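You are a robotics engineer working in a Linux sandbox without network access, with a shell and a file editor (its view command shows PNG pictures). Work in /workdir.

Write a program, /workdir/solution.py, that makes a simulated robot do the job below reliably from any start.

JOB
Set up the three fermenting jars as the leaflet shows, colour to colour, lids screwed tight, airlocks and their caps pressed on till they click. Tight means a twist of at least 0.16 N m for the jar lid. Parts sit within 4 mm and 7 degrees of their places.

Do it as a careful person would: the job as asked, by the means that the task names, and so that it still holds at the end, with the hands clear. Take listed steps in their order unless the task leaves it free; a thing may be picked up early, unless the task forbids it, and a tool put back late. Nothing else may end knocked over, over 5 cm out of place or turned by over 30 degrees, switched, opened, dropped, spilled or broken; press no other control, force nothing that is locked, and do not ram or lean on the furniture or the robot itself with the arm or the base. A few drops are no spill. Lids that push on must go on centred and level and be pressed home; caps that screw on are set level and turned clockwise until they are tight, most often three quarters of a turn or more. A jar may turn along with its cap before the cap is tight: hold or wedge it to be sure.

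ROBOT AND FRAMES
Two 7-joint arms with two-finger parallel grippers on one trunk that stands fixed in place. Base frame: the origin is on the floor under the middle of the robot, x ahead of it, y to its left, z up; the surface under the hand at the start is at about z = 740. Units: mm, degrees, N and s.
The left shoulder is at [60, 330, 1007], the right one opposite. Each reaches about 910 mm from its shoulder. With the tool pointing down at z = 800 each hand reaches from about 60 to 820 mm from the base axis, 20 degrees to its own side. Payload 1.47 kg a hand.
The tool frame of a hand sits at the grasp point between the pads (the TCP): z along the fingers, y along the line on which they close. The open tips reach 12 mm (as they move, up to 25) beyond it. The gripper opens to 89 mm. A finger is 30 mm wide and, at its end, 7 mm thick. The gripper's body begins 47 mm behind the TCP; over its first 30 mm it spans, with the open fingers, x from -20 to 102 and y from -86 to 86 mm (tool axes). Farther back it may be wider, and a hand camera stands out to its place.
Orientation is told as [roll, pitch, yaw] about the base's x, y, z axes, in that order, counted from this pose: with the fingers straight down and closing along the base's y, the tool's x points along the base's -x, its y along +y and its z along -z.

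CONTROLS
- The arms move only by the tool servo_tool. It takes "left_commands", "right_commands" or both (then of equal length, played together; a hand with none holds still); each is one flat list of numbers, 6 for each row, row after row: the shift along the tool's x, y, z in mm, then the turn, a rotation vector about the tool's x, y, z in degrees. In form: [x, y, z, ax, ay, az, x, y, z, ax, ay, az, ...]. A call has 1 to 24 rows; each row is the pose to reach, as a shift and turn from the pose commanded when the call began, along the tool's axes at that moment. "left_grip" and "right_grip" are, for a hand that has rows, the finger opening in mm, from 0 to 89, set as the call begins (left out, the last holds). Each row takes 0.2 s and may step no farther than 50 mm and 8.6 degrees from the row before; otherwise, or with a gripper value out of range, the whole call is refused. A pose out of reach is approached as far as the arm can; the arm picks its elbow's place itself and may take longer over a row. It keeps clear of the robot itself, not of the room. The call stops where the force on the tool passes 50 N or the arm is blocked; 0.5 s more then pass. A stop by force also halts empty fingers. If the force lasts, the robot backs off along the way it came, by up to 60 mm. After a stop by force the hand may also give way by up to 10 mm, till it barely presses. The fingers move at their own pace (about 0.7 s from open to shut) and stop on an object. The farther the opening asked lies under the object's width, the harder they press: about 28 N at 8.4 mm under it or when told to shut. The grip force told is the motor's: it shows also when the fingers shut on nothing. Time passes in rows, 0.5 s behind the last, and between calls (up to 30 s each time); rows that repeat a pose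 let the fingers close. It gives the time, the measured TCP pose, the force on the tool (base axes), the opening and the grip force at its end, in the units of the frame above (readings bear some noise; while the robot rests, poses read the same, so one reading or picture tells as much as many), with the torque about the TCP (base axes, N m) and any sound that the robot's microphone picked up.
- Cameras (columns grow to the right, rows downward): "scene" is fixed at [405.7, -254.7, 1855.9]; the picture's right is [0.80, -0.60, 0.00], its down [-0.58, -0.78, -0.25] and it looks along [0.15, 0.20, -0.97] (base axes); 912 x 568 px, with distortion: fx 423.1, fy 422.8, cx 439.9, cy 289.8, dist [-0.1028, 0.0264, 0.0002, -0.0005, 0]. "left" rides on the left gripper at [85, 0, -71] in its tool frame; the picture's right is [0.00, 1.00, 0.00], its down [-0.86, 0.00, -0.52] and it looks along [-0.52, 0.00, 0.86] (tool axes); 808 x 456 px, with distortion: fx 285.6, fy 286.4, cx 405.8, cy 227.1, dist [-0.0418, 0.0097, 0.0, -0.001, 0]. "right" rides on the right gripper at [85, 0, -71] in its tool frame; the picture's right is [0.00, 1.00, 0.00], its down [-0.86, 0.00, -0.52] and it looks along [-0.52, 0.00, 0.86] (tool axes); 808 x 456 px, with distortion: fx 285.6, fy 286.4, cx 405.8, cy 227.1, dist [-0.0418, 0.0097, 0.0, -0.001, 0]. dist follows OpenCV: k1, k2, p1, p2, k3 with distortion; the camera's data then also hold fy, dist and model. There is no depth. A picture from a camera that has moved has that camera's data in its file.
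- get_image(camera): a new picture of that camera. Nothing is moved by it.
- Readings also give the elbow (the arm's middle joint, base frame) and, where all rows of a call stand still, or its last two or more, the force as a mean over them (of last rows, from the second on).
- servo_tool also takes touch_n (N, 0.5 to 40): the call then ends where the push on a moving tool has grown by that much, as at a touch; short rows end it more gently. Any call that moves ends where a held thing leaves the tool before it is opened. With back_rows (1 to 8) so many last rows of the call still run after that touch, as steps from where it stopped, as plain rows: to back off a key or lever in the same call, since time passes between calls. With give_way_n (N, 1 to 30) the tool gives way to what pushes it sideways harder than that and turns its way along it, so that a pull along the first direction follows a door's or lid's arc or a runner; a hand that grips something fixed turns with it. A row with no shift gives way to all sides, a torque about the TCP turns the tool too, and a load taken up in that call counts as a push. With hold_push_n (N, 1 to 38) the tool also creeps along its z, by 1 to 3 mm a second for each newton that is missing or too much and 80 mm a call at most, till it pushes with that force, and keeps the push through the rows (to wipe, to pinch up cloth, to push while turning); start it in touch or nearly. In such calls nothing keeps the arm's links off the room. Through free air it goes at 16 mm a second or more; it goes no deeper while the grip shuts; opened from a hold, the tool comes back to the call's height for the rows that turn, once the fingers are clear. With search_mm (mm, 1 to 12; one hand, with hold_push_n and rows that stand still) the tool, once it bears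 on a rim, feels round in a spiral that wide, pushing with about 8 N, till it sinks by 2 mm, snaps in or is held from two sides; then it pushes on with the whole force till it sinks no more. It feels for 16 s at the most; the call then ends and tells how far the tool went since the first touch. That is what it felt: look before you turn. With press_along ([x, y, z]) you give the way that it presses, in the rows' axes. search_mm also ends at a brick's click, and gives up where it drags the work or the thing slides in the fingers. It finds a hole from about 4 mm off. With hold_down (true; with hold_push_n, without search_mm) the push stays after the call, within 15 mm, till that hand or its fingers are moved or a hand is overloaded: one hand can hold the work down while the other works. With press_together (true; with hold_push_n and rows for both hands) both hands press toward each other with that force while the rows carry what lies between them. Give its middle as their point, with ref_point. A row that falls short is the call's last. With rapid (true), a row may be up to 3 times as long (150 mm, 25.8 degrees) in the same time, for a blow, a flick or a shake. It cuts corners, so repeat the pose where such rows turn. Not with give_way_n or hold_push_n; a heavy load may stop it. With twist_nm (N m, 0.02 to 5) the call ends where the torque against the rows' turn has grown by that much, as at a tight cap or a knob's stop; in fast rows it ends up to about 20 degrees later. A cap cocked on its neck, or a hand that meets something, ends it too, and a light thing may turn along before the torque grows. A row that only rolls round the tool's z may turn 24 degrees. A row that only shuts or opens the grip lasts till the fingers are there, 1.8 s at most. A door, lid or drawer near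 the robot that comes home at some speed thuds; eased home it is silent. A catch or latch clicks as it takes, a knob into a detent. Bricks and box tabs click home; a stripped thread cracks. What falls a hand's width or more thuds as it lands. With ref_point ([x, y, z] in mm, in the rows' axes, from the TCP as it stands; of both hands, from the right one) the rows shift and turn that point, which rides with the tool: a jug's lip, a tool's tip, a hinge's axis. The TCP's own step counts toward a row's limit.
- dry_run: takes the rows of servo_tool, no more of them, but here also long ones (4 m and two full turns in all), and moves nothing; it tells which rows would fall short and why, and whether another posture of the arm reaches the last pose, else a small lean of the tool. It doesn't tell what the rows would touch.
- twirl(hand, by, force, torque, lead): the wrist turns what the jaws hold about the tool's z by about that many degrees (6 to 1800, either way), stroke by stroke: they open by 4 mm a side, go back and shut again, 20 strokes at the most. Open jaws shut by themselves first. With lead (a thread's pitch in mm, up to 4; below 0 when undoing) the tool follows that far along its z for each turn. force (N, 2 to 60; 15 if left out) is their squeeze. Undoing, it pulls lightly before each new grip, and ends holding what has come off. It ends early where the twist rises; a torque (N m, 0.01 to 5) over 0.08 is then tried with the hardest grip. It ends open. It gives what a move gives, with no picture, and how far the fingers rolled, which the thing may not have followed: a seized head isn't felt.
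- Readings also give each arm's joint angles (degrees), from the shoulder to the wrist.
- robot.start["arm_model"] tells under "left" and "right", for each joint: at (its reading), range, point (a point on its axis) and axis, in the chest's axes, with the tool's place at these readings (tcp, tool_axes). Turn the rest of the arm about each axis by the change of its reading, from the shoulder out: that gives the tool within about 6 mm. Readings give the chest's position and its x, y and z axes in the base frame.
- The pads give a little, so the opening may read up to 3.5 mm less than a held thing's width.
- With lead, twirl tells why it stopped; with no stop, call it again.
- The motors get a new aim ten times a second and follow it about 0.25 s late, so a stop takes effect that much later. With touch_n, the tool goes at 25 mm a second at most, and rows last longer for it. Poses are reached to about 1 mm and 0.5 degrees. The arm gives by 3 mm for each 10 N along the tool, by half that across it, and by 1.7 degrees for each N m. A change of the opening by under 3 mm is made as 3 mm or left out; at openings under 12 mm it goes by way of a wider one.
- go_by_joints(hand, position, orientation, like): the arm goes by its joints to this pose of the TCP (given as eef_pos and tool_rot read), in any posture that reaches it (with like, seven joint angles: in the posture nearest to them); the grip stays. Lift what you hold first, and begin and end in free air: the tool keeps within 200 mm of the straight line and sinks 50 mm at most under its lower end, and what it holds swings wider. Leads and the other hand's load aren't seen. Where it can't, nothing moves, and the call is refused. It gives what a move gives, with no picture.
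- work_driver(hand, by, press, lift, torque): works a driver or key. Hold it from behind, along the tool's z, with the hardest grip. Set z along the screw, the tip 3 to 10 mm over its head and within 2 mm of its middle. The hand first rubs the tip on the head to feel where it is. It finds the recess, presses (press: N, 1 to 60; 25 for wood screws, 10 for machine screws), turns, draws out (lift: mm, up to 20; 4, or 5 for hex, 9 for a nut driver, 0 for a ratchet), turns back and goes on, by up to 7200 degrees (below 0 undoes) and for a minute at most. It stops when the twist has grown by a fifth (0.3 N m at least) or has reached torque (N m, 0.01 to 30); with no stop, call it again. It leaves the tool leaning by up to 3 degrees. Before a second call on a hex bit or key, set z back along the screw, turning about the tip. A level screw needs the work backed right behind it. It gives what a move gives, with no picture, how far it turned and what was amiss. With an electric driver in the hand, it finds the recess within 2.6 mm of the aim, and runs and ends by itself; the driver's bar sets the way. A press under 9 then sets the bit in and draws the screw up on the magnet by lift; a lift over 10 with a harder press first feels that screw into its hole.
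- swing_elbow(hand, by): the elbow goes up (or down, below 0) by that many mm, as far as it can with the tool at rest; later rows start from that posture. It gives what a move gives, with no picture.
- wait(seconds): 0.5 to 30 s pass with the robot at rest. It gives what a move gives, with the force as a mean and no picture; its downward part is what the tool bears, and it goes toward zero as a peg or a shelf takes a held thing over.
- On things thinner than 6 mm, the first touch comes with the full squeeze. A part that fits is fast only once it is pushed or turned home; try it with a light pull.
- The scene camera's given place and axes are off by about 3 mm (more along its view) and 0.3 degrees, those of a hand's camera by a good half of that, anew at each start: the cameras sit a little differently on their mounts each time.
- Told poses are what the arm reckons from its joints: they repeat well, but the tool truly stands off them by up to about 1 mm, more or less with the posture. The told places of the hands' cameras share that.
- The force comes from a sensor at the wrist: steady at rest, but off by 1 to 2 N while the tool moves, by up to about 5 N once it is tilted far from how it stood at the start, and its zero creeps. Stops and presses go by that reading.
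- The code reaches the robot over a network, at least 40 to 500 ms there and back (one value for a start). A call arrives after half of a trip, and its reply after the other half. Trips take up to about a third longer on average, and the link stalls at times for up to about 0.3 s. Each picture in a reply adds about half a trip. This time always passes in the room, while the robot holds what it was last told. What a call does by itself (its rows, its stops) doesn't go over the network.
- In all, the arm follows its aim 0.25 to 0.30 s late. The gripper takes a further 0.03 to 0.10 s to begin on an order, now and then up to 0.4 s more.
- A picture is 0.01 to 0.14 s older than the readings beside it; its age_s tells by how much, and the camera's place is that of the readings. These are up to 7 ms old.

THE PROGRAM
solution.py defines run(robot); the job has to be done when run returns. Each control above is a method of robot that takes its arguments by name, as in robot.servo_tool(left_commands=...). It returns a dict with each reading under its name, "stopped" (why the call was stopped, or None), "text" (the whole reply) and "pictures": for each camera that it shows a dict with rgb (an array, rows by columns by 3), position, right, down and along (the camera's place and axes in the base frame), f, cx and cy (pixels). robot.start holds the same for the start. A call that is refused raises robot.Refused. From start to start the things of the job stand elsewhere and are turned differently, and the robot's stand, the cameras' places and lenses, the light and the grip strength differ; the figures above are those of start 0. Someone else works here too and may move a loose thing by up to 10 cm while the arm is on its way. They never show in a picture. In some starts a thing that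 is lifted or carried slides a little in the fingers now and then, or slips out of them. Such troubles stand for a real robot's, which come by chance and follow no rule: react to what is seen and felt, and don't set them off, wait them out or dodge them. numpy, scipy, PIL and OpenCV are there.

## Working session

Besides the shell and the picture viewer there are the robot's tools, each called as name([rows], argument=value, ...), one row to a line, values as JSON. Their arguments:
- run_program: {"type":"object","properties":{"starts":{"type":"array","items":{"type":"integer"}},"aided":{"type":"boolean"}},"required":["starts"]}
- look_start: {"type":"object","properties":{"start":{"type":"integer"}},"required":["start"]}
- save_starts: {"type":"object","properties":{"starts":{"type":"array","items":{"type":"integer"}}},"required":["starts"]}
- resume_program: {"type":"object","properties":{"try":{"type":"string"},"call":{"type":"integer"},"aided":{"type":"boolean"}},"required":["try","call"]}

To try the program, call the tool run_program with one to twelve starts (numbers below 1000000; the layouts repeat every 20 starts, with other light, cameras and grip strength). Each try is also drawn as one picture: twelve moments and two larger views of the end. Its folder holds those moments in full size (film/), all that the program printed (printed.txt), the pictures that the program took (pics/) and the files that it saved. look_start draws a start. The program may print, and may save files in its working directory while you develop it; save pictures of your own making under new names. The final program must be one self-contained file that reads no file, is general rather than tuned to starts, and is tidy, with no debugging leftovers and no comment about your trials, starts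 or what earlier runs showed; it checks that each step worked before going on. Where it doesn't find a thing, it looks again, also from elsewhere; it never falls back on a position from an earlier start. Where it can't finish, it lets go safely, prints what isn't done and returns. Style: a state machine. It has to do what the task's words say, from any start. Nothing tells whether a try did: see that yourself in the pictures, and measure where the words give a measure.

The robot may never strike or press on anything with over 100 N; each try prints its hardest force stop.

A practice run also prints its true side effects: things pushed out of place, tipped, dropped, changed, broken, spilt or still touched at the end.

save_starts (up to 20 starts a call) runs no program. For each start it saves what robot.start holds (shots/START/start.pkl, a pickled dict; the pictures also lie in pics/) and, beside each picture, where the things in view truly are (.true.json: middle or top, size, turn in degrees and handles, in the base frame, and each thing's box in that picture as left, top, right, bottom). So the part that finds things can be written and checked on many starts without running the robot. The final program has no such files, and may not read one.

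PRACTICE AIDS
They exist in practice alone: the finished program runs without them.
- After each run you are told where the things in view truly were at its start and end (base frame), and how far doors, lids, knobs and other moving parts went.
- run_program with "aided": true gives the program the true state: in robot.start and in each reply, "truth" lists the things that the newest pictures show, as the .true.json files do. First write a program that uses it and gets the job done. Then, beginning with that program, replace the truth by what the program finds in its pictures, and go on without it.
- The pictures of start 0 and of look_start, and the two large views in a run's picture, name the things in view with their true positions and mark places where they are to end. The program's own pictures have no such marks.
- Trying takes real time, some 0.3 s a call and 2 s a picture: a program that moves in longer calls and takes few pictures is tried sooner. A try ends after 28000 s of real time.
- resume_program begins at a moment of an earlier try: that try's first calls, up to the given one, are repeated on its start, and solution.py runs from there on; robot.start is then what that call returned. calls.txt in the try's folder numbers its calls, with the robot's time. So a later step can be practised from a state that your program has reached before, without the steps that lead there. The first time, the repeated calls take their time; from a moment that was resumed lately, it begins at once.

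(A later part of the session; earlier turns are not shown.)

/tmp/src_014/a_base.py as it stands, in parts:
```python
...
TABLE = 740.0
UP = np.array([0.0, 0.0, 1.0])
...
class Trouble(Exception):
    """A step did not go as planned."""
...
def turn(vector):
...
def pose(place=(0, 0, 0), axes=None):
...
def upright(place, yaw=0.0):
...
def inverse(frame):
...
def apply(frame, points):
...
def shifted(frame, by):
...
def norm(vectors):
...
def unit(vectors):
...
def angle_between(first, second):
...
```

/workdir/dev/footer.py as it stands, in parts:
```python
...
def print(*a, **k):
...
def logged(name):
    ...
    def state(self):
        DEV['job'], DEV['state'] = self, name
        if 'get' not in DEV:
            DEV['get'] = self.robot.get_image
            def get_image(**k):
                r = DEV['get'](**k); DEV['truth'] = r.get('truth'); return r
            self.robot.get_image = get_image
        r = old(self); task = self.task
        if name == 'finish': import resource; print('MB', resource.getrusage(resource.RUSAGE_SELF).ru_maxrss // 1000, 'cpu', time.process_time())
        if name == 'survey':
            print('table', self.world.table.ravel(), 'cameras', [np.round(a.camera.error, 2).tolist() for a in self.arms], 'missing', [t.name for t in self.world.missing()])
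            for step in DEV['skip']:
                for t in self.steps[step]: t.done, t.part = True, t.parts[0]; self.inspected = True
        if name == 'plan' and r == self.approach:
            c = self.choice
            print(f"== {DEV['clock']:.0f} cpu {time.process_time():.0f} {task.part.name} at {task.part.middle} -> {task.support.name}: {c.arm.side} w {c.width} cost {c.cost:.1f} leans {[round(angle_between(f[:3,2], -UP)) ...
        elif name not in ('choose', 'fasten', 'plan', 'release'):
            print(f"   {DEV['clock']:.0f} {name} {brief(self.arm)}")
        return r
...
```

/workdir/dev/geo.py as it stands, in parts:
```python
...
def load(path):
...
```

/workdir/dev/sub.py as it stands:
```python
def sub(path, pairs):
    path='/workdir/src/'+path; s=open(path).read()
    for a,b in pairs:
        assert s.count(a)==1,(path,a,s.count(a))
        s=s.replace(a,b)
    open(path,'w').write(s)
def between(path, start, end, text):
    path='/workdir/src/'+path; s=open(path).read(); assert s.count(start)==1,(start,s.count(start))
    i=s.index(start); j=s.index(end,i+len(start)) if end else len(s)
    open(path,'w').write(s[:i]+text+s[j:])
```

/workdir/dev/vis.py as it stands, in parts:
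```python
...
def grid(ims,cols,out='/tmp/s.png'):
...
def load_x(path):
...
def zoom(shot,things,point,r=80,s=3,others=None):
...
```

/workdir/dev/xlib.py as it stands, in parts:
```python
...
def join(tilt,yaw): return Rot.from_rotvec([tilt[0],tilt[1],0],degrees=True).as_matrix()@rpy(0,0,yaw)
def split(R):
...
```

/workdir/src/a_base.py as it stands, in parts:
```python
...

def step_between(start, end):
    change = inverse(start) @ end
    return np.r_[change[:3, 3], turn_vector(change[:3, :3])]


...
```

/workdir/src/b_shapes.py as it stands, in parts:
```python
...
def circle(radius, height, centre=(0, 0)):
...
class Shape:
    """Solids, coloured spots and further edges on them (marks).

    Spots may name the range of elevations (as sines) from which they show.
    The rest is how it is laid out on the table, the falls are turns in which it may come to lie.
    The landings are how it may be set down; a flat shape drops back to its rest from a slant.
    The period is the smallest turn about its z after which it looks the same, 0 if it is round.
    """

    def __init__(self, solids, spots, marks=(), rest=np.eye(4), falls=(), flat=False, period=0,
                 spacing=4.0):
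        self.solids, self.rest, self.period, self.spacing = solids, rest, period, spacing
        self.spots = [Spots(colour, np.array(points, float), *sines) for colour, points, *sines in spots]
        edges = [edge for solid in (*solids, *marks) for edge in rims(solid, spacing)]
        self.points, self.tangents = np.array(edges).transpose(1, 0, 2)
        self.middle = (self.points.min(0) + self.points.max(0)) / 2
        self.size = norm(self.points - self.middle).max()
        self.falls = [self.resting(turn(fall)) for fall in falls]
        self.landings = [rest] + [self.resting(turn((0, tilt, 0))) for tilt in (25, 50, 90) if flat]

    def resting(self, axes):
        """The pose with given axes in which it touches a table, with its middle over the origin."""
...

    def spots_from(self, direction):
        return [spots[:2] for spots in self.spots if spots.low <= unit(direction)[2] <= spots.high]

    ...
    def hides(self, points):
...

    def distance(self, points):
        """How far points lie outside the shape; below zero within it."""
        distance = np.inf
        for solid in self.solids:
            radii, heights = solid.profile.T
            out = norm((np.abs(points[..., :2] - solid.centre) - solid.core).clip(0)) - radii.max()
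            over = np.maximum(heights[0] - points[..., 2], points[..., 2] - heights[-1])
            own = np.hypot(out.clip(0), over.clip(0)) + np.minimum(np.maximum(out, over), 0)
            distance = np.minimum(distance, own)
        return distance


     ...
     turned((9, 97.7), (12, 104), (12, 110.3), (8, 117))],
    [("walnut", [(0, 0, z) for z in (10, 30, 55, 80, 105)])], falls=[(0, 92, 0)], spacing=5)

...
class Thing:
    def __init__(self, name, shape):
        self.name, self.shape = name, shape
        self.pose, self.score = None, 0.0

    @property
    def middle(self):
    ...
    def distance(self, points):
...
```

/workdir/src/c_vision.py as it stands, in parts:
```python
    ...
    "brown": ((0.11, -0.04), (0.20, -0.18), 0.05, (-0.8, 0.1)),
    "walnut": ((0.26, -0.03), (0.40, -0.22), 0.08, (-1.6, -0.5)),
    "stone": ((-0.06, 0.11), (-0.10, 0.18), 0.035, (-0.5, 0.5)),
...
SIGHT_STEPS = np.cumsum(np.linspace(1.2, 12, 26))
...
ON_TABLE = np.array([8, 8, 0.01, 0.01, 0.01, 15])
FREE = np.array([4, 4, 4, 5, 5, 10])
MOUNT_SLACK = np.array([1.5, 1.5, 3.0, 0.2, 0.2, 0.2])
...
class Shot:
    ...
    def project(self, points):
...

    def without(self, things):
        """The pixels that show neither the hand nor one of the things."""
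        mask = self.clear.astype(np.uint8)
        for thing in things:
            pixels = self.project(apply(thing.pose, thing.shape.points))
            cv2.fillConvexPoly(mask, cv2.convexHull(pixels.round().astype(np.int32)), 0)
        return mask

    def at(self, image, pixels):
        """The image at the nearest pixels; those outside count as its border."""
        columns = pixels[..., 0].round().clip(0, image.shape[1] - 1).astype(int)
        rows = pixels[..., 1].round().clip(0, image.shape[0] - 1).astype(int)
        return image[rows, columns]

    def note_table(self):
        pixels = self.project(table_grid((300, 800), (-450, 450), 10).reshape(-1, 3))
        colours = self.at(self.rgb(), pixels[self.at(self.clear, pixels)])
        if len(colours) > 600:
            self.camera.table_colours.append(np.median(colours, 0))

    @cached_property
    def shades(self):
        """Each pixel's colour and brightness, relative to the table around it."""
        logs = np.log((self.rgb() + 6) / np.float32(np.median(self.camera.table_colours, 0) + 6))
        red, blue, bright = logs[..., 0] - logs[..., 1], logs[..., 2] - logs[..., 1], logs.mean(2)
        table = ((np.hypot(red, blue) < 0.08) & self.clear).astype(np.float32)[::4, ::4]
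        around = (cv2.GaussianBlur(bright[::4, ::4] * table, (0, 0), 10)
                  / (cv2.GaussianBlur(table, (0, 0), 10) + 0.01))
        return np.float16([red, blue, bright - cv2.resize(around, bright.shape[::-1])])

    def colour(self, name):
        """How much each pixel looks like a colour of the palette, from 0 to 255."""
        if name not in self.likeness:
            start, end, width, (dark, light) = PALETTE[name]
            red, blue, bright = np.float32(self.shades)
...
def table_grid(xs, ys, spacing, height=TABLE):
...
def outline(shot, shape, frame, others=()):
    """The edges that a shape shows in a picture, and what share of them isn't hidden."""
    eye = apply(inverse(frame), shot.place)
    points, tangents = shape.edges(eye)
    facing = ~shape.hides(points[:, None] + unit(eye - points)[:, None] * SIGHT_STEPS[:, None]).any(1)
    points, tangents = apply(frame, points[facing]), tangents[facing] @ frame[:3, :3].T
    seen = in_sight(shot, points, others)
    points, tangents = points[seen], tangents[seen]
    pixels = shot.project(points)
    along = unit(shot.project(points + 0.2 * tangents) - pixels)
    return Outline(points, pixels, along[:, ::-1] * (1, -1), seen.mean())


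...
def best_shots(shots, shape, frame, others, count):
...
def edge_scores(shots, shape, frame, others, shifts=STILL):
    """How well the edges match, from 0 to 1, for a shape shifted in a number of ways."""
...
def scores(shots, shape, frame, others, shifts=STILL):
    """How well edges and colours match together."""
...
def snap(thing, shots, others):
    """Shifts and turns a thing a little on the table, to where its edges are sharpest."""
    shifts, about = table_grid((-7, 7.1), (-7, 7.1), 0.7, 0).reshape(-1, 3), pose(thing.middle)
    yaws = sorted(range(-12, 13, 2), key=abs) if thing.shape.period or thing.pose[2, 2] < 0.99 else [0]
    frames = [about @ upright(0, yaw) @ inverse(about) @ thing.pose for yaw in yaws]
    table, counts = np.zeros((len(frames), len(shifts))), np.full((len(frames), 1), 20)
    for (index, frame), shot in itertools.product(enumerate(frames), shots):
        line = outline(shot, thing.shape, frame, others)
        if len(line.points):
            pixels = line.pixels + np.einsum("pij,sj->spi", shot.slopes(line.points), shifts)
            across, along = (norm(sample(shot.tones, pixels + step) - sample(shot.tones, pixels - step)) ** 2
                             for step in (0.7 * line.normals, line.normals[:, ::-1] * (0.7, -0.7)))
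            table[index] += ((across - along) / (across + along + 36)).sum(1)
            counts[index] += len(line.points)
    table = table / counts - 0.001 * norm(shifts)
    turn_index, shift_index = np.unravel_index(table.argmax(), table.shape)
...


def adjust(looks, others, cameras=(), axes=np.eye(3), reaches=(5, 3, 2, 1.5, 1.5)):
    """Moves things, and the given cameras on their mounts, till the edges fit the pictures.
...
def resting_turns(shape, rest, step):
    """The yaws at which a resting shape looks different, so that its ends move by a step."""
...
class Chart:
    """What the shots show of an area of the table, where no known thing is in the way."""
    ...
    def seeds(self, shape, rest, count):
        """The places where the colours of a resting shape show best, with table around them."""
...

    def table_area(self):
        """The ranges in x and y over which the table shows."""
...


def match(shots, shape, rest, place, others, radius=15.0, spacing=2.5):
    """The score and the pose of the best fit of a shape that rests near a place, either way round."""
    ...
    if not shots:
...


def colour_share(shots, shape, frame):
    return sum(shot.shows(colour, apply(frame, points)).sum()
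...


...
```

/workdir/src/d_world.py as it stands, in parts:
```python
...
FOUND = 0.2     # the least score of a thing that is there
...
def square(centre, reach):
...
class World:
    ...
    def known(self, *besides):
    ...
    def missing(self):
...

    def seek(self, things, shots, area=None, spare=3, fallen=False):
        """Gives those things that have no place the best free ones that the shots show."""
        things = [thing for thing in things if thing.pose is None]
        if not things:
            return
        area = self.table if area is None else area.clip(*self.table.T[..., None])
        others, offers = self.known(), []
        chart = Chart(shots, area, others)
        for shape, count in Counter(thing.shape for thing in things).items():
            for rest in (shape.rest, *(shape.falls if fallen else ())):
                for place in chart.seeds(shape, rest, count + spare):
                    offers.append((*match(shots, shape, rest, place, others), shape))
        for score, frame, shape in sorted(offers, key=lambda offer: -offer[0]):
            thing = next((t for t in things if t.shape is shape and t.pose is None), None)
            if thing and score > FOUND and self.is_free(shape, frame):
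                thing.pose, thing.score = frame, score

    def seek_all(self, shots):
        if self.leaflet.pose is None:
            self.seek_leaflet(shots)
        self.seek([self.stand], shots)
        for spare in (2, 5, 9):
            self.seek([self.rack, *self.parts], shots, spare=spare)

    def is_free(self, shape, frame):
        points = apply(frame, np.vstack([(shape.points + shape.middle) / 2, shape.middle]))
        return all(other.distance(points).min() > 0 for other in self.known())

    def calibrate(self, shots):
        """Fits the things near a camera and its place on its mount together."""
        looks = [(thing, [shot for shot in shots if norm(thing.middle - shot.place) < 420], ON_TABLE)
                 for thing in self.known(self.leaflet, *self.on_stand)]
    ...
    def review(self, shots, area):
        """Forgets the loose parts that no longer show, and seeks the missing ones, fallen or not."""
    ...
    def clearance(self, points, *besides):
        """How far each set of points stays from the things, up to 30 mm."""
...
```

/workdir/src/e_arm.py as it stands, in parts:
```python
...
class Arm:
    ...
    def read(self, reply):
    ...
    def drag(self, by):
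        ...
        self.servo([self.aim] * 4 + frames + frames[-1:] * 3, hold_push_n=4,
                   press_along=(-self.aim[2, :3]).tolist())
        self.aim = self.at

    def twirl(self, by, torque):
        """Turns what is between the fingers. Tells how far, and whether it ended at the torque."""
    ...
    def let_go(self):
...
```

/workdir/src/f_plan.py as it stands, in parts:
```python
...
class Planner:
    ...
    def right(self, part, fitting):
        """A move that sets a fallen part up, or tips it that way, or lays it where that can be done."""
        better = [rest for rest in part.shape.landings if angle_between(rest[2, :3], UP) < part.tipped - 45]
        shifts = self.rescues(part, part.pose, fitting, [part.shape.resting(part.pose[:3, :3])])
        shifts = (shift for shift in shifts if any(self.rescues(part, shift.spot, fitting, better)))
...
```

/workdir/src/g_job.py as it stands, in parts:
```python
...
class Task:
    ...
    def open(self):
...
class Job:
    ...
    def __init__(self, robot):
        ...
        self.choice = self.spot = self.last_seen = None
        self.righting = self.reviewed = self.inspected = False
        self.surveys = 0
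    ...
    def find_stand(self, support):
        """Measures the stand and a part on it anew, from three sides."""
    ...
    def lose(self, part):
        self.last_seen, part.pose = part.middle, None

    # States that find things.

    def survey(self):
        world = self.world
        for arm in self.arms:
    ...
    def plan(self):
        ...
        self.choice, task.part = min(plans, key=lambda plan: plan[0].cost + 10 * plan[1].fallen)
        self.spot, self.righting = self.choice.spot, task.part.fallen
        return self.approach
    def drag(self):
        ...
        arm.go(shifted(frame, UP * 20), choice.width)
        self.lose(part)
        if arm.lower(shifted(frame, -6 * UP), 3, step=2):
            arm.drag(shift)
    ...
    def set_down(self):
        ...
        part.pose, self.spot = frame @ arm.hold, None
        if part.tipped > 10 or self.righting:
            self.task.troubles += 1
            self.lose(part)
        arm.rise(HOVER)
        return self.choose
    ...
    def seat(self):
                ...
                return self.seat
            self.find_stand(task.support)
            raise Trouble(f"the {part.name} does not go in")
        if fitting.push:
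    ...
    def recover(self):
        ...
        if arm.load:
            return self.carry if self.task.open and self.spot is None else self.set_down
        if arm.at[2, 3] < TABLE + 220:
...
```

View /tmp/s.png

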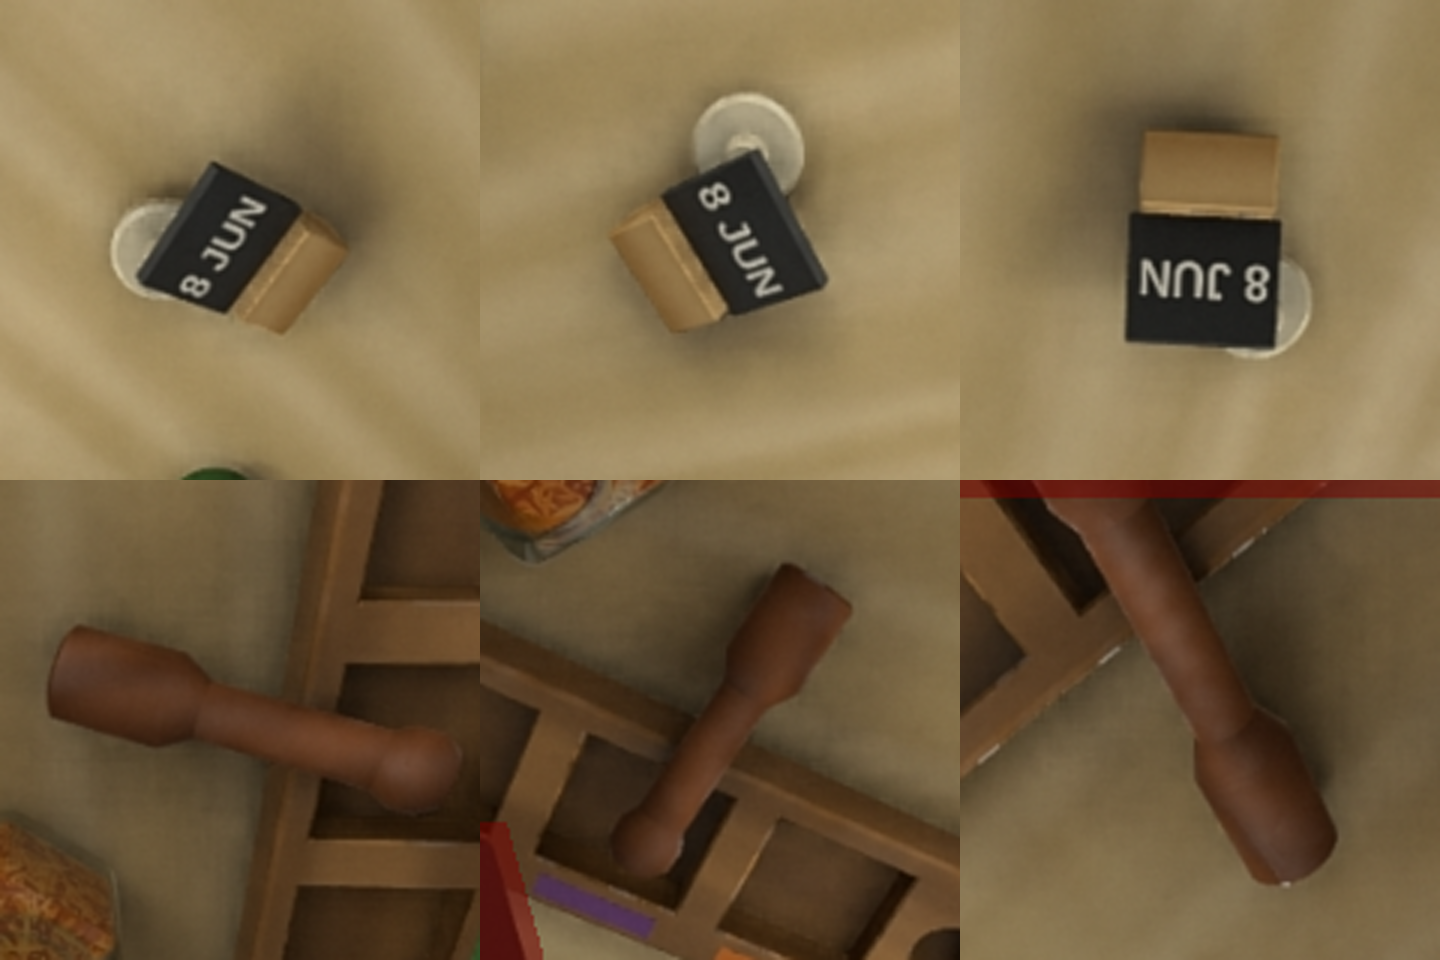

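```bash
cd /workdir; export OMP_NUM_THREADS=1; cp -r src /tmp/src_017; cat > /tmp/e.py <<'E'
exec(open('/workdir/dev/sub.py').read())
sub('a_base.py',[('''def step_between(start, end):''','''def turned_about(frame, point, yaw):
    return upright(point, yaw) @ pose(-point) @ frame


def step_between(start, end):''')])
sub('b_shapes.py',[('''    def spots_from(self, direction):''','''    @cached_property
    def slants(self):
        """Poses in which it may be propped against something."""
        return [self.resting(turn((0, tilt, 0)) @ turn(UP * yaw)) for tilt in range(18, 163, 18)
                for yaw in np.linspace(0, self.period, max(1, self.period // 30), endpoint=False)]

    def spots_from(self, direction):'''),
('''        self.pose, self.score = None, 0.0
''','''        self.pose, self.score = None, 0.0
        self.refuted = []
'''),
('''    def distance(self, points):
        return self.shape.distance(apply(inverse(self.pose), points))
''','''    def distance(self, points):
        return self.shape.distance(apply(inverse(self.pose), points))

    def trust(self, frame):
        """How much a fit counts; less for each one like it that has proved wrong."""
        return 0.7 ** sum(norm(frame[:3, 3] - wrong[:3, 3]) < 25 and frame[:3, 2] @ wrong[:3, 2] > 0.9
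                          for wrong in self.refuted)
''')])
sub('c_vision.py',[('''FREE = np.array([4, 4, 4, 5, 5, 10])''','''FREE = np.array([6, 6, 4, 8, 8, 12])'''),
('''    shifts, about = table_grid((-7, 7.1), (-7, 7.1), 0.7, 0).reshape(-1, 3), pose(thing.middle)
''','''    shifts = table_grid((-7, 7.1), (-7, 7.1), 0.7, 0).reshape(-1, 3)
'''),
('''[about @ upright(0, yaw) @ inverse(about) @ thing.pose for yaw in yaws]''','''[turned_about(thing.pose, thing.middle, yaw) for yaw in yaws]''')])
between('c_vision.py','def match(','def colour_share','''def match(shots, shape, rest, place, others, slack=ON_TABLE, radius=15.0, spacing=2.5):
    """Scores and poses of the best fits of a shape that rests near a place, one for each way round."""
    frames = [upright(place, yaw) @ rest for yaw in resting_turns(shape, rest, 2.5 * spacing)]
    shots = best_shots(shots, shape, frames[0], others, 3)
    if not shots:
        return
    frames.sort(key=lambda frame: -colour_share(shots, shape, frame))
    shifts = table_grid((-radius, radius + 1), (-radius, radius + 1), spacing, 0).reshape(-1, 3)
    table = np.array([scores(shots, shape, frame, others, shifts) for frame in frames[:16]])
    turn_index, shift_index = np.unravel_index(table.argmax(), table.shape)
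    trial = Thing("trial", shape)
    trial.pose = shifted(frames[turn_index], shifts[shift_index])
    for _ in range(2 if abs(rest[2, 2]) < 0.2 else 1):
        adjust([(trial, shots, slack)], others)
        yield scores(shots, shape, trial.pose, others)[0], trial.pose
        trial.pose = turned_about(trial.pose, trial.middle, 180)


''')
between('d_world.py','    def seek(self','    def seek_all','''    def seek(self, things, shots, area=None, spare=3, fallen=False):
        """Gives those things that have no place the best free ones that the shots show."""
        things = [thing for thing in things if thing.pose is None]
        if not things:
            return
        limits = self.table + (-40 * fallen, 40 * fallen)
        chart = Chart(shots, limits if area is None else area.clip(*limits.T[..., None]), self.known())
        offers = []
        for shape, count in Counter(thing.shape for thing in things).items():
            fits = [fit for rest in (shape.rest, *(shape.falls if fallen else ()))
                    for place in chart.seeds(shape, rest, count + spare)
                    for fit in match(shots, shape, rest, place, self.known())]
            fits += self.propped_fits(shape, chart) if fallen else []
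            offers += [(score * thing.trust(frame), score, frame, thing) for score, frame in fits
                       for thing in things if thing.shape is shape and score > FOUND]
        for _, score, frame, thing in sorted(offers, key=lambda offer: -offer[0]):
            if thing.pose is None and self.is_free(thing.shape, frame):
                thing.pose, thing.score = frame, score

    def propped_fits(self, shape, chart):
        """Scores and poses of a shape where it may lean on another thing."""
        others = self.known()
        for slant in shape.slants:
            for place in chart.seeds(shape, slant, 2):
                if any(other.distance(place + 10 * UP) < shape.size for other in others):
                    for score, frame in match(chart.shots, shape, slant, place, others, FREE):
                        points = apply(frame, shape.points)
                        if self.clearance(points[None])[0] < 5 and points[:, 2].min() > TABLE - 3:
                            yield 0.85 * score, frame

''')
sub('e_arm.py',[('''                   press_along=(-self.aim[2, :3]).tolist())
        self.aim = self.at
''','''                   press_along=(-self.aim[2, :3]).tolist())
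        self.aim = self.at
        self.let_go()
''')])
sub('f_plan.py',[('''        better = [rest for rest in part.shape.landings if angle_between(rest[2, :3], UP) < part.tipped - 45]
''','''        better = [rest for rest in part.shape.landings + part.shape.falls
                  if angle_between(rest[2, :3], UP) < part.tipped - 45]
''')])
sub('g_job.py',[('''        self.last_seen, part.pose = part.middle, None
''','''        self.last_seen, part.pose = part.middle, None

    def refute(self, part):
        part.refuted.append(part.pose)
        self.lose(part)
'''),
('''            self.lose(part)
            raise Trouble(f"the {part.name} is gone")''','''            self.refute(part)
            raise Trouble(f"the {part.name} is gone")'''),
('''                self.lose(part)
                raise Trouble(f"something is in the way of taking''','''                self.refute(part)
                raise Trouble(f"something is in the way of taking'''),
('''        if part.tipped > 10 or self.righting:
            self.task.troubles += 1
            self.lose(part)
''','''        if self.suspect:
            self.refute(part)
        elif part.tipped > 10 or self.righting:
            part.refuted = [turned_about(part.pose, part.middle, 180)] * part.fallen
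            self.task.troubles += 1
            self.lose(part)
'''),
('''        self.righting = self.reviewed = self.inspected = False''','''        self.righting = self.suspect = self.reviewed = self.inspected = False'''),
('''        self.spot, self.righting = self.choice.spot, task.part.fallen''','''        self.spot, self.righting, self.suspect = self.choice.spot, task.part.fallen, False'''),
('''            self.find_stand(task.support)
            raise Trouble(f"the {part.name} does not go in")''','''            self.suspect = task.misses % 8 == 0
            self.find_stand(task.support)
            raise Trouble(f"the {part.name} does not go in")'''),
('''self.carry if self.task.open and self.spot is None else self.set_down''','''self.carry if self.task.open and self.spot is None and not self.suspect else self.set_down'''),
])
E
python3 /tmp/e.py; cat > /tmp/j.py <<'E'
exec(open('/workdir/dev/vis.py').read())
import sys
ims=[]
for run,ns,p in (('017_start0',(183,184,185),(557,-273)),('017_start0',(186,187,188),(370,-416)),('017_start0',(266,267,268),(744,-97)),('017_start0',(298,299,300),(664,401)),('017_start9',(299,300,301),(480,-140)),('017_start0',(110,111,112),(399,83))):
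    L=[load_x(f'/workdir/runs/{run}/x{n:03d}') for n in ns]; shots=[l[0] for l in L]; w=L[0][1]
    miss=w.missing(); t0=time.time()
    w.review(shots,square(p,300))
    print(run,ns,f'{time.time()-t0:.0f}s',[(t.name,None if t.pose is None else (t.middle.round(),round(t.score,2),round(t.tipped))) for t in miss])
    t=[t for t in miss if t.pose is not None]
    if t: ims+=[zoom(s,t,t[0].middle,60,2) for s in shots]
grid(ims,6)
E
python3 /tmp/j.py
```

```text
017_start0 (183, 184, 185) 18s [('slate', (array([ 378., -384.,  760.]), np.float64(0.51), 68))]
017_start0 (186, 187, 188) 23s [('slate', (array([ 379., -384.,  763.]), np.float64(0.43), 72))]
017_start0 (266, 267, 268) 7s [('tamper', None)]
017_start0 (298, 299, 300) 8s [('beetroot jar', (array([642., 592., 768.]), np.float64(0.24), 90)), ('tamper', None)]
017_start9 (299, 300, 301) 9s [('carrot jar', (array([ 481., -150.,  778.]), np.float64(0.29), 0)), ('orange airlock', None)]
017_start0 (110, 111, 112) 1s [('bell', (array([399.,  83., 749.]), np.float64(0.58), 90))]
```

View /tmp/s.png

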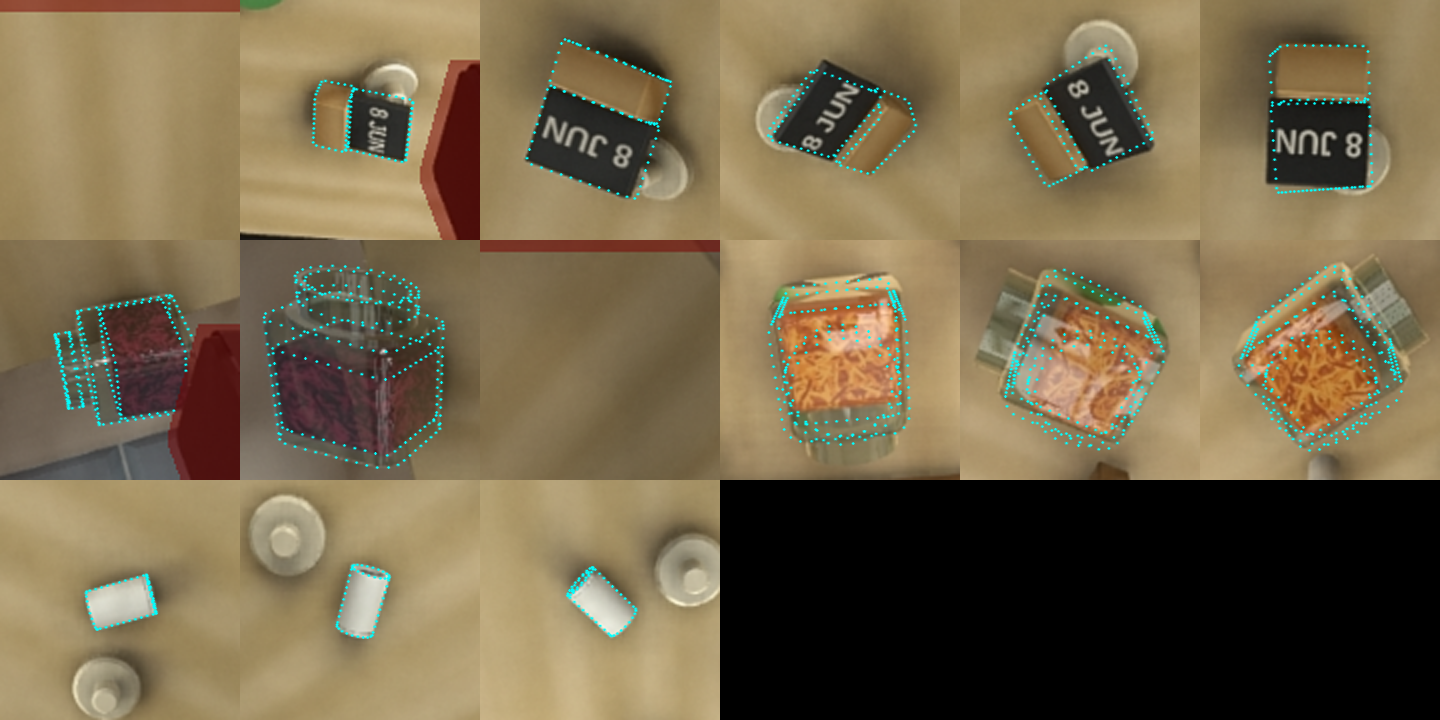

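```bash
cd /workdir; export OMP_NUM_THREADS=1; cat > /tmp/j.py <<'E'
exec(open('/workdir/dev/vis.py').read())
def apart(shots,shape,frame,others):
    tot=n=0
    for shot in shots:
        hull=cv2.convexHull(shot.project(apply(frame,shape.points)).astype(np.float32))[:,0]
        mask=np.zeros(shot.clear.shape,np.uint8); cv2.fillConvexPoly(mask,hull.round().astype(np.int32),1)
        ring=(cv2.dilate(mask,np.ones((13,13),np.uint8))>cv2.dilate(mask,np.ones((5,5),np.uint8)))&(shot.without(others)>0)
        tot+=shot.colour('table')[ring].sum()/255; n+=ring.sum()
    return tot/max(n,1)
L=[load_x(f'/workdir/runs/017_start9/x{n:03d}') for n in (299,300,301)]; shots=[l[0] for l in L]; w=L[0][1]
jar=w.jars[2]; others=w.known()
ch=Chart(shots,square((480,-150),300).clip(*w.table.T[...,None]),others)
for rest in (jar.shape.rest,*jar.shape.falls):
    for p in ch.seeds(jar.shape,rest,2):
        for s,f in match(shots,jar.shape,rest,p,others): print(p,round(s,2),apply(f,jar.shape.middle),f[:3,2],apart(shots,jar.shape,f,others))
L=[load_x(f'/workdir/runs/017_start0/x{n:03d}') for n in (266,267,268)]; shots=[l[0] for l in L]; w=L[0][1]
t=w.tamper; others=w.known()
ch=Chart(shots,square((744,-97),300).clip(*w.table.T[...,None]),others)
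for rest in t.shape.slants[2:5]:
    for p in ch.seeds(t.shape,rest,3):
        for s,f in match(shots,t.shape,rest,p,others,FREE): print(p,round(s,2),apply(f,t.shape.middle),f[:3,2],edge_scores(shots,t.shape,f,others))
    for s,f in match(shots,t.shape,rest,np.array([679,-72,740.]),others,FREE): print('given',round(s,2),apply(f,t.shape.middle),f[:3,2],edge_scores(shots,t.shape,f,others))
grid([np.dstack([zoom(s,[],(679,-72,773),80,1)[...,0]*0]*3)+np.dstack([s.colour('walnut')]*3)[int(np.clip(c[1]-80,0,296)):int(np.clip(c[1]-80,0,296))+160,int(c[0]-80):int(c[0]+80)] for s in shots for c in [s.project(np.array((679,-72,773.)))]],3)
E
python3 /tmp/j.py
```

```text
[ 482. -158.  740.] 0.29 [ 479.5  -150.36  778.  ] [ 0. -0.  1.] 0.760373086777924
[ 478. -142.  740.] 0.27 [ 478.25 -149.14  778.  ] [-0. -0.  1.] 0.741218599439776
[ 478. -146.  740.] 0.26 [ 480.63 -141.56  767.75] [0. 1. 0.] 0.8829251592551384
[ 478. -146.  740.] 0.1 [ 480.64 -141.82  767.75] [ 0. -1.  0.] 0.8532437070698171
[ 474. -162.  740.] 0.23 [ 480.75 -156.94  767.75] [ 0. -1. -0.] 0.8054892173175427
[ 474. -162.  740.] 0.16 [ 480.59 -156.57  767.75] [-0.  1. -0.] 0.7974618960986457
[728. -81. 740.] 0.06 [712.59 -79.25 786.34] [-0.75  0.33  0.58] [0.07]
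[712. -77. 740.] 0.06 [705.33 -77.6  787.21] [-0.74  0.33  0.59] [0.08]
[684. -69. 740.] 0.15 [683.54 -71.65 786.8 ] [-0.76  0.3   0.58] [0.19]
given 0.15 [684.15 -71.08 787.94] [-0.74  0.3   0.6 ] [0.19]
[724. -81. 740.] 0.06 [708.24 -80.99 768.93] [-0.85  0.33  0.41] [0.09]
[684. -73. 740.] 0.18 [678.65 -72.55 773.29] [-0.89  0.29  0.35] [0.27]
[708. -81. 740.] 0.07 [692.78 -76.09 773.97] [ 0.93 -0.2   0.3 ] [0.09]
given 0.17 [678.64 -72.56 773.28] [-0.89  0.29  0.35] [0.27]
[724. -81. 740.] 0.03 [725.49 -82.75 757.39] [-0.95  0.3  -0.08] [0.05]
[724. -81. 740.] 0.01 [725.34 -81.78 757.83] [ 0.95 -0.29 -0.09] [0.01]
[672. -69. 740.] 0.16 [676.92 -73.08 763.44] [-0.95  0.28  0.15] [0.22]
[672. -69. 740.] 0.07 [677.22 -72.97 765.46] [ 0.95 -0.3   0.1 ] [0.09]
[688. -69. 740.] 0.16 [677.21 -73.08 762.82] [-0.95  0.29  0.15] [0.21]
[688. -69. 740.] 0.07 [677.42 -73.13 765.1 ] [ 0.95 -0.3   0.07] [0.1]
given 0.14 [677.49 -73.2  761.98] [-0.95  0.29  0.13] [0.2]
given 0.07 [677.7  -73.46 763.91] [ 0.95 -0.3   0.08] [0.1]
```

View /tmp/s.png

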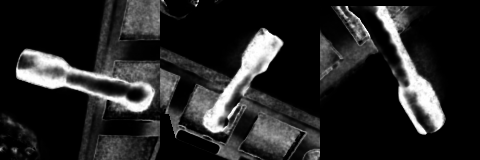

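```bash
cd /workdir; export OMP_NUM_THREADS=1; cat > /tmp/t.py <<'E'
exec(open('/workdir/dev/vis.py').read())
import collections
out=collections.defaultdict(list)
for run in ['017_start9','017_start0','015_start6','014_start5','014_start1','014_start3','014_start7','015_start11','015_start12']:
    fs=sorted(glob.glob(f'/workdir/runs/{run}/x*.pkl'))
    k=0
    for f in fs:
        if not any(s in f for s in ('approach','seat','verify','set_down')): continue
        d=pickle.load(open(f,'rb'))
        if d['part']!=22: continue
        shot,w,d=load_x(f); t=w.tamper
        if t.pose is None: continue
        o=w.known(t); before=t.middle
        if d['state']=='approach': adjust([(t,[shot],ON_TABLE)],o)
        out[d['state']+('_lying' if t.fallen else '')].append(f"{scores([shot],t.shape,t.pose,o)[0]:.2f}/{edge_scores([shot],t.shape,t.pose,o)[0]:.2f}")
for k,v in out.items(): print(k,' '.join(v))
E
python3 /tmp/t.py; cat > /tmp/e.py <<'E'
exec(open('/workdir/dev/sub.py').read())
sub('b_shapes.py',[('''    The period is the smallest turn about its z after which it looks the same, 0 if it is round.
''','''    The period is the smallest turn about its z after which it looks the same, 0 if it is round.
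    A smooth shape shows no edges but its silhouette.
'''),
('''                 spacing=4.0):
        self.solids, self.rest, self.period, self.spacing = solids, rest, period, spacing
''','''                 smooth=False, spacing=4.0):
        self.solids, self.rest, self.period = solids, rest, period
        self.smooth, self.spacing = smooth, spacing
'''),
('falls=[(0, 92, 0)], spacing=5)','falls=[(0, 92, 0)], smooth=True)')])
sub('c_vision.py',[('''    facing = ~shape.hides(points[:, None] + unit(eye - points)[:, None] * SIGHT_STEPS[:, None]).any(1)
''','''    steps = np.r_[SIGHT_STEPS, -SIGHT_STEPS[:3 * shape.smooth]]
    facing = ~shape.hides(points[:, None] + unit(eye - points)[:, None] * steps[:, None]).any(1)
'''),
('''0.08, (-1.6, -0.5)),''','''0.08, (-1.6, -0.3)),'''),
('''    def table_area(self):''','''    def bare_around(self, thing):
        """How much of what borders on a thing is table, and not an unknown part of it."""
        bare, count = 0.0, 1
        for shot, mask in zip(self.shots, self.open):
            beyond = shot.without([thing])
            inner, outer = (cv2.erode(beyond, np.ones((size, size), np.uint8)) for size in (5, 13))
            border = (inner > outer) & (mask > 0) & (cv2.erode(np.uint8(shot.clear), np.ones((13, 13), np.uint8)) > 0)
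            bare, count = bare + shot.colour("table")[border].sum() / 255, count + border.sum()
        return bare / count

    def table_area(self):''')])
E
python3 /tmp/e.py; python3 /tmp/t.py
```

```text
approach 0.48/0.61 0.48/0.60 0.46/0.59 0.46/0.57 0.48/0.54 0.41/0.53 0.43/0.55 0.00/0.00 0.38/0.49 0.43/0.51 0.41/0.49 0.44/0.54 0.45/0.54 0.47/0.54 0.42/0.48 0.49/0.59 0.42/0.52
approach_lying 0.23/0.44 0.28/0.54 0.29/0.50 0.19/0.27 0.20/0.27 0.20/0.28 0.35/0.46 0.22/0.30 0.42/0.50
set_down_lying 0.14/0.40
set_down 0.26/0.41 0.27/0.32 0.15/0.26 0.46/0.53 0.20/0.33 0.38/0.46 0.16/0.23 0.41/0.48
verify 0.02/0.06 0.03/0.09 0.01/0.04 0.01/0.02 0.02/0.04 0.20/0.30 0.35/0.44 0.28/0.31 0.30/0.46 0.22/0.40 0.36/0.45 0.23/0.29
seat 0.32/0.38 0.27/0.34 0.27/0.31 0.30/0.41 0.22/0.38 0.37/0.42 0.23/0.26
approach 0.48/0.61 0.57/0.70 0.54/0.69 0.53/0.68 0.51/0.57 0.42/0.55 0.45/0.57 0.00/0.00 0.47/0.59 0.53/0.63 0.49/0.59 0.55/0.65 0.55/0.66 0.51/0.58 0.45/0.52 0.54/0.64 0.49/0.60
approach_lying 0.39/0.67 0.37/0.67 0.42/0.65 0.33/0.40 0.35/0.42 0.35/0.41 0.48/0.60 0.36/0.40 0.50/0.59
set_down_lying 0.21/0.59
set_down 0.33/0.53 0.35/0.42 0.22/0.37 0.62/0.71 0.33/0.54 0.52/0.63 0.21/0.30 0.56/0.65
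verify 0.04/0.08 0.04/0.09 0.04/0.09 0.04/0.08 0.03/0.08 0.27/0.42 0.44/0.50 0.32/0.36 0.33/0.49 0.26/0.48 0.36/0.46 0.24/0.30
seat 0.39/0.46 0.38/0.44 0.37/0.42 0.36/0.50 0.27/0.46 0.43/0.49 0.31/0.36
```

```bash
cd /workdir; export OMP_NUM_THREADS=1; cat > /tmp/e.py <<'E'
exec(open('/workdir/dev/sub.py').read())
between('c_vision.py','    def without(self','    def at(self','''    def covered(self, shape, frame):
        corners = cv2.convexHull(self.project(apply(frame, shape.points)).round().astype(np.int32))
        return cv2.fillConvexPoly(np.zeros(self.clear.shape, np.uint8), corners, 1)

    def without(self, things):
        """The pixels that show neither the hand nor one of the things."""
        return np.uint8(self.clear & (sum(self.covered(thing.shape, thing.pose) for thing in things) == 0))

''')
between('c_vision.py','    def bare_around(self','    def table_area','''    def bare_around(self, shape, frame):
        """How much of what borders on a shape is table, and not more of the same thing."""
        bare, count = 0.0, 1
        for shot, mask in zip(self.shots, self.open):
            inner, outer = (cv2.dilate(shot.covered(shape, frame), np.ones((size, size))) for size in (5, 13))
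            border = (outer > inner) & (mask > 0)
            bare, count = bare + shot.colour("table")[border].sum() / 255, count + border.sum()
        return bare / count

''')
sub('d_world.py',[('''            offers += [(score * thing.trust(frame), score, frame, thing) for score, frame in fits
                       for thing in things if thing.shape is shape and score > FOUND]
''','''            for score, frame in (fit for fit in fits if fit[0] > FOUND):
                rank = score * (chart.bare_around(shape, frame) ** 2 if fallen else 1)
                offers += [(rank * thing.trust(frame), score, frame, thing)
                           for thing in things if thing.shape is shape]
''')])
E
python3 /tmp/e.py; cat > dev/search_test.py <<'E'
exec(open('/workdir/dev/vis.py').read())
import re
# replays every local search of some runs and compares with what the run went on with
for run in sys.argv[1:]:
    fs=sorted(glob.glob(f'/workdir/runs/{run}/x*.pkl')); i=0
    st=[f.split('_')[-1][:-4] for f in fs]
    while i<len(fs)-3:
        if st[i:i+3]==['search']*3 and (i==0 or st[i-1]!='search') and st[i+3]!='search':
            L=[load_x(f) for f in fs[i:i+3]]; shots=[l[0] for l in L]; w=L[0][1]; d=L[0][2]
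            part=d['part']; k=w.things.index(part); then=pickle.load(open(fs[i+3],'rb'))['poses'][k]
            t0=time.time(); c=L[1][2]['at'][:3,3]
            w.seek([part],shots,square(c,300),spare=6,fallen=True)
            new=None if part.pose is None else (part.middle.round(),round(float(part.score),2),part.pose[:3,2].round(1))
            same=then is not None and part.pose is not None and norm(apply(then,part.shape.middle)-part.middle)<3 and then[:3,2]@part.pose[:3,2]>0.98
            print(run,i+1,part.name,f'{time.time()-t0:.0f}s',*(['same',new[1]] if same else ['DIFF',new,None if then is None else (apply(then,part.shape.middle).round(),then[:3,2].round(1))]),flush=True)
            i+=3
        else: i+=1
E
(python3 dev/search_test.py 017_start0 015_start6 > /tmp/a.txt 2>&1 &  python3 dev/search_test.py 017_start9 014_start4 014_start5 015_start13 > /tmp/b.txt 2>&1; wait); cat /tmp/a.txt /tmp/b.txt | grep -c same; cat /tmp/a.txt /tmp/b.txt | grep -v same | sed 's/array//g' | cut -c1-200
```

```text
57
017_start0 242 slate 23s DIFF (([549., 179., 753.]), 0.37, ([ 0.2, -1. , -0.1])) (([549., 182., 748.]), ([ 0.4, -0.9, -0.2]))
017_start0 294 tamper 6s DIFF None None
017_start9 199 orange airlock 5s DIFF (([ 732., -155.,  778.]), 0.22, ([ 0.2, -0.5, -0.8])) None
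017_start9 299 carrot jar 7s DIFF (([ 481., -142.,  768.]), 0.26, ([0., 1., 0.])) (([ 481., -150.,  778.]), ([-0.,  0.,  1.]))
017_start9 303 carrot jar 7s DIFF (([ 480., -141.,  768.]), 0.24, ([ 0.,  1., -0.])) (([ 478., -153.,  778.]), ([-0., -0.,  1.]))
017_start9 307 carrot jar 6s DIFF (([ 481., -142.,  768.]), 0.23, ([ 0.,  1., -0.])) (([ 478., -152.,  778.]), ([-0.,  0.,  1.]))
017_start9 311 carrot jar 6s DIFF (([ 480., -141.,  768.]), 0.24, ([-0.,  1., -0.])) (([ 478., -152.,  778.]), ([-0.,  0.,  1.]))
017_start9 317 carrot jar 6s DIFF (([ 481., -141.,  768.]), 0.24, ([ 0.,  1., -0.])) (([ 478., -152.,  778.]), ([-0., -0.,  1.]))
014_start4 75 bell 2s DIFF (([741., -73., 749.]), 0.6, ([ 0.9,  0.4, -0. ])) (([744., -72., 749.]), ([-0.9, -0.4, -0. ]))
```

```bash
cd /workdir; export OMP_NUM_THREADS=1; cat > /tmp/j.py <<'E'
exec(open('/workdir/dev/vis.py').read())
ims=[]
for run,n in (('017_start0',113),('015_start6',84),('014_start4',78)):
    shot,w,d=load_x(f'/workdir/runs/{run}/x{n:03d}'); part=d['part']
    for k in (n-3,n-2,n-1):
        s=load_x(f'/workdir/runs/{run}/x{k:03d}')[0]
        im=zoom(s,[],part.middle,24,8); e=unit(apply(inverse(part.pose),s.place)-part.shape.middle)[2]
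        c=s.project(part.middle).astype(int); p=(s.project(apply(part.pose,(0,0,38)))-c+24)*8
        cv2.circle(im,tuple(p.astype(int)),5,(255,0,0),-1); cv2.putText(im,f"{k} {e:.2f}",(5,20),0,0.6,(255,255,255),2); ims.append(im)
grid(ims,3)
L=[load_x(f'/workdir/runs/017_start0/x{n:03d}') for n in (266,267,268)]; shots=[l[0] for l in L]; w=L[0][1]
w.review(shots,square((744,-97),300)); print(w.tamper.pose is not None and (w.tamper.middle,w.tamper.score,w.tamper.tipped))
E
python3 /tmp/j.py
```

```text
False
```

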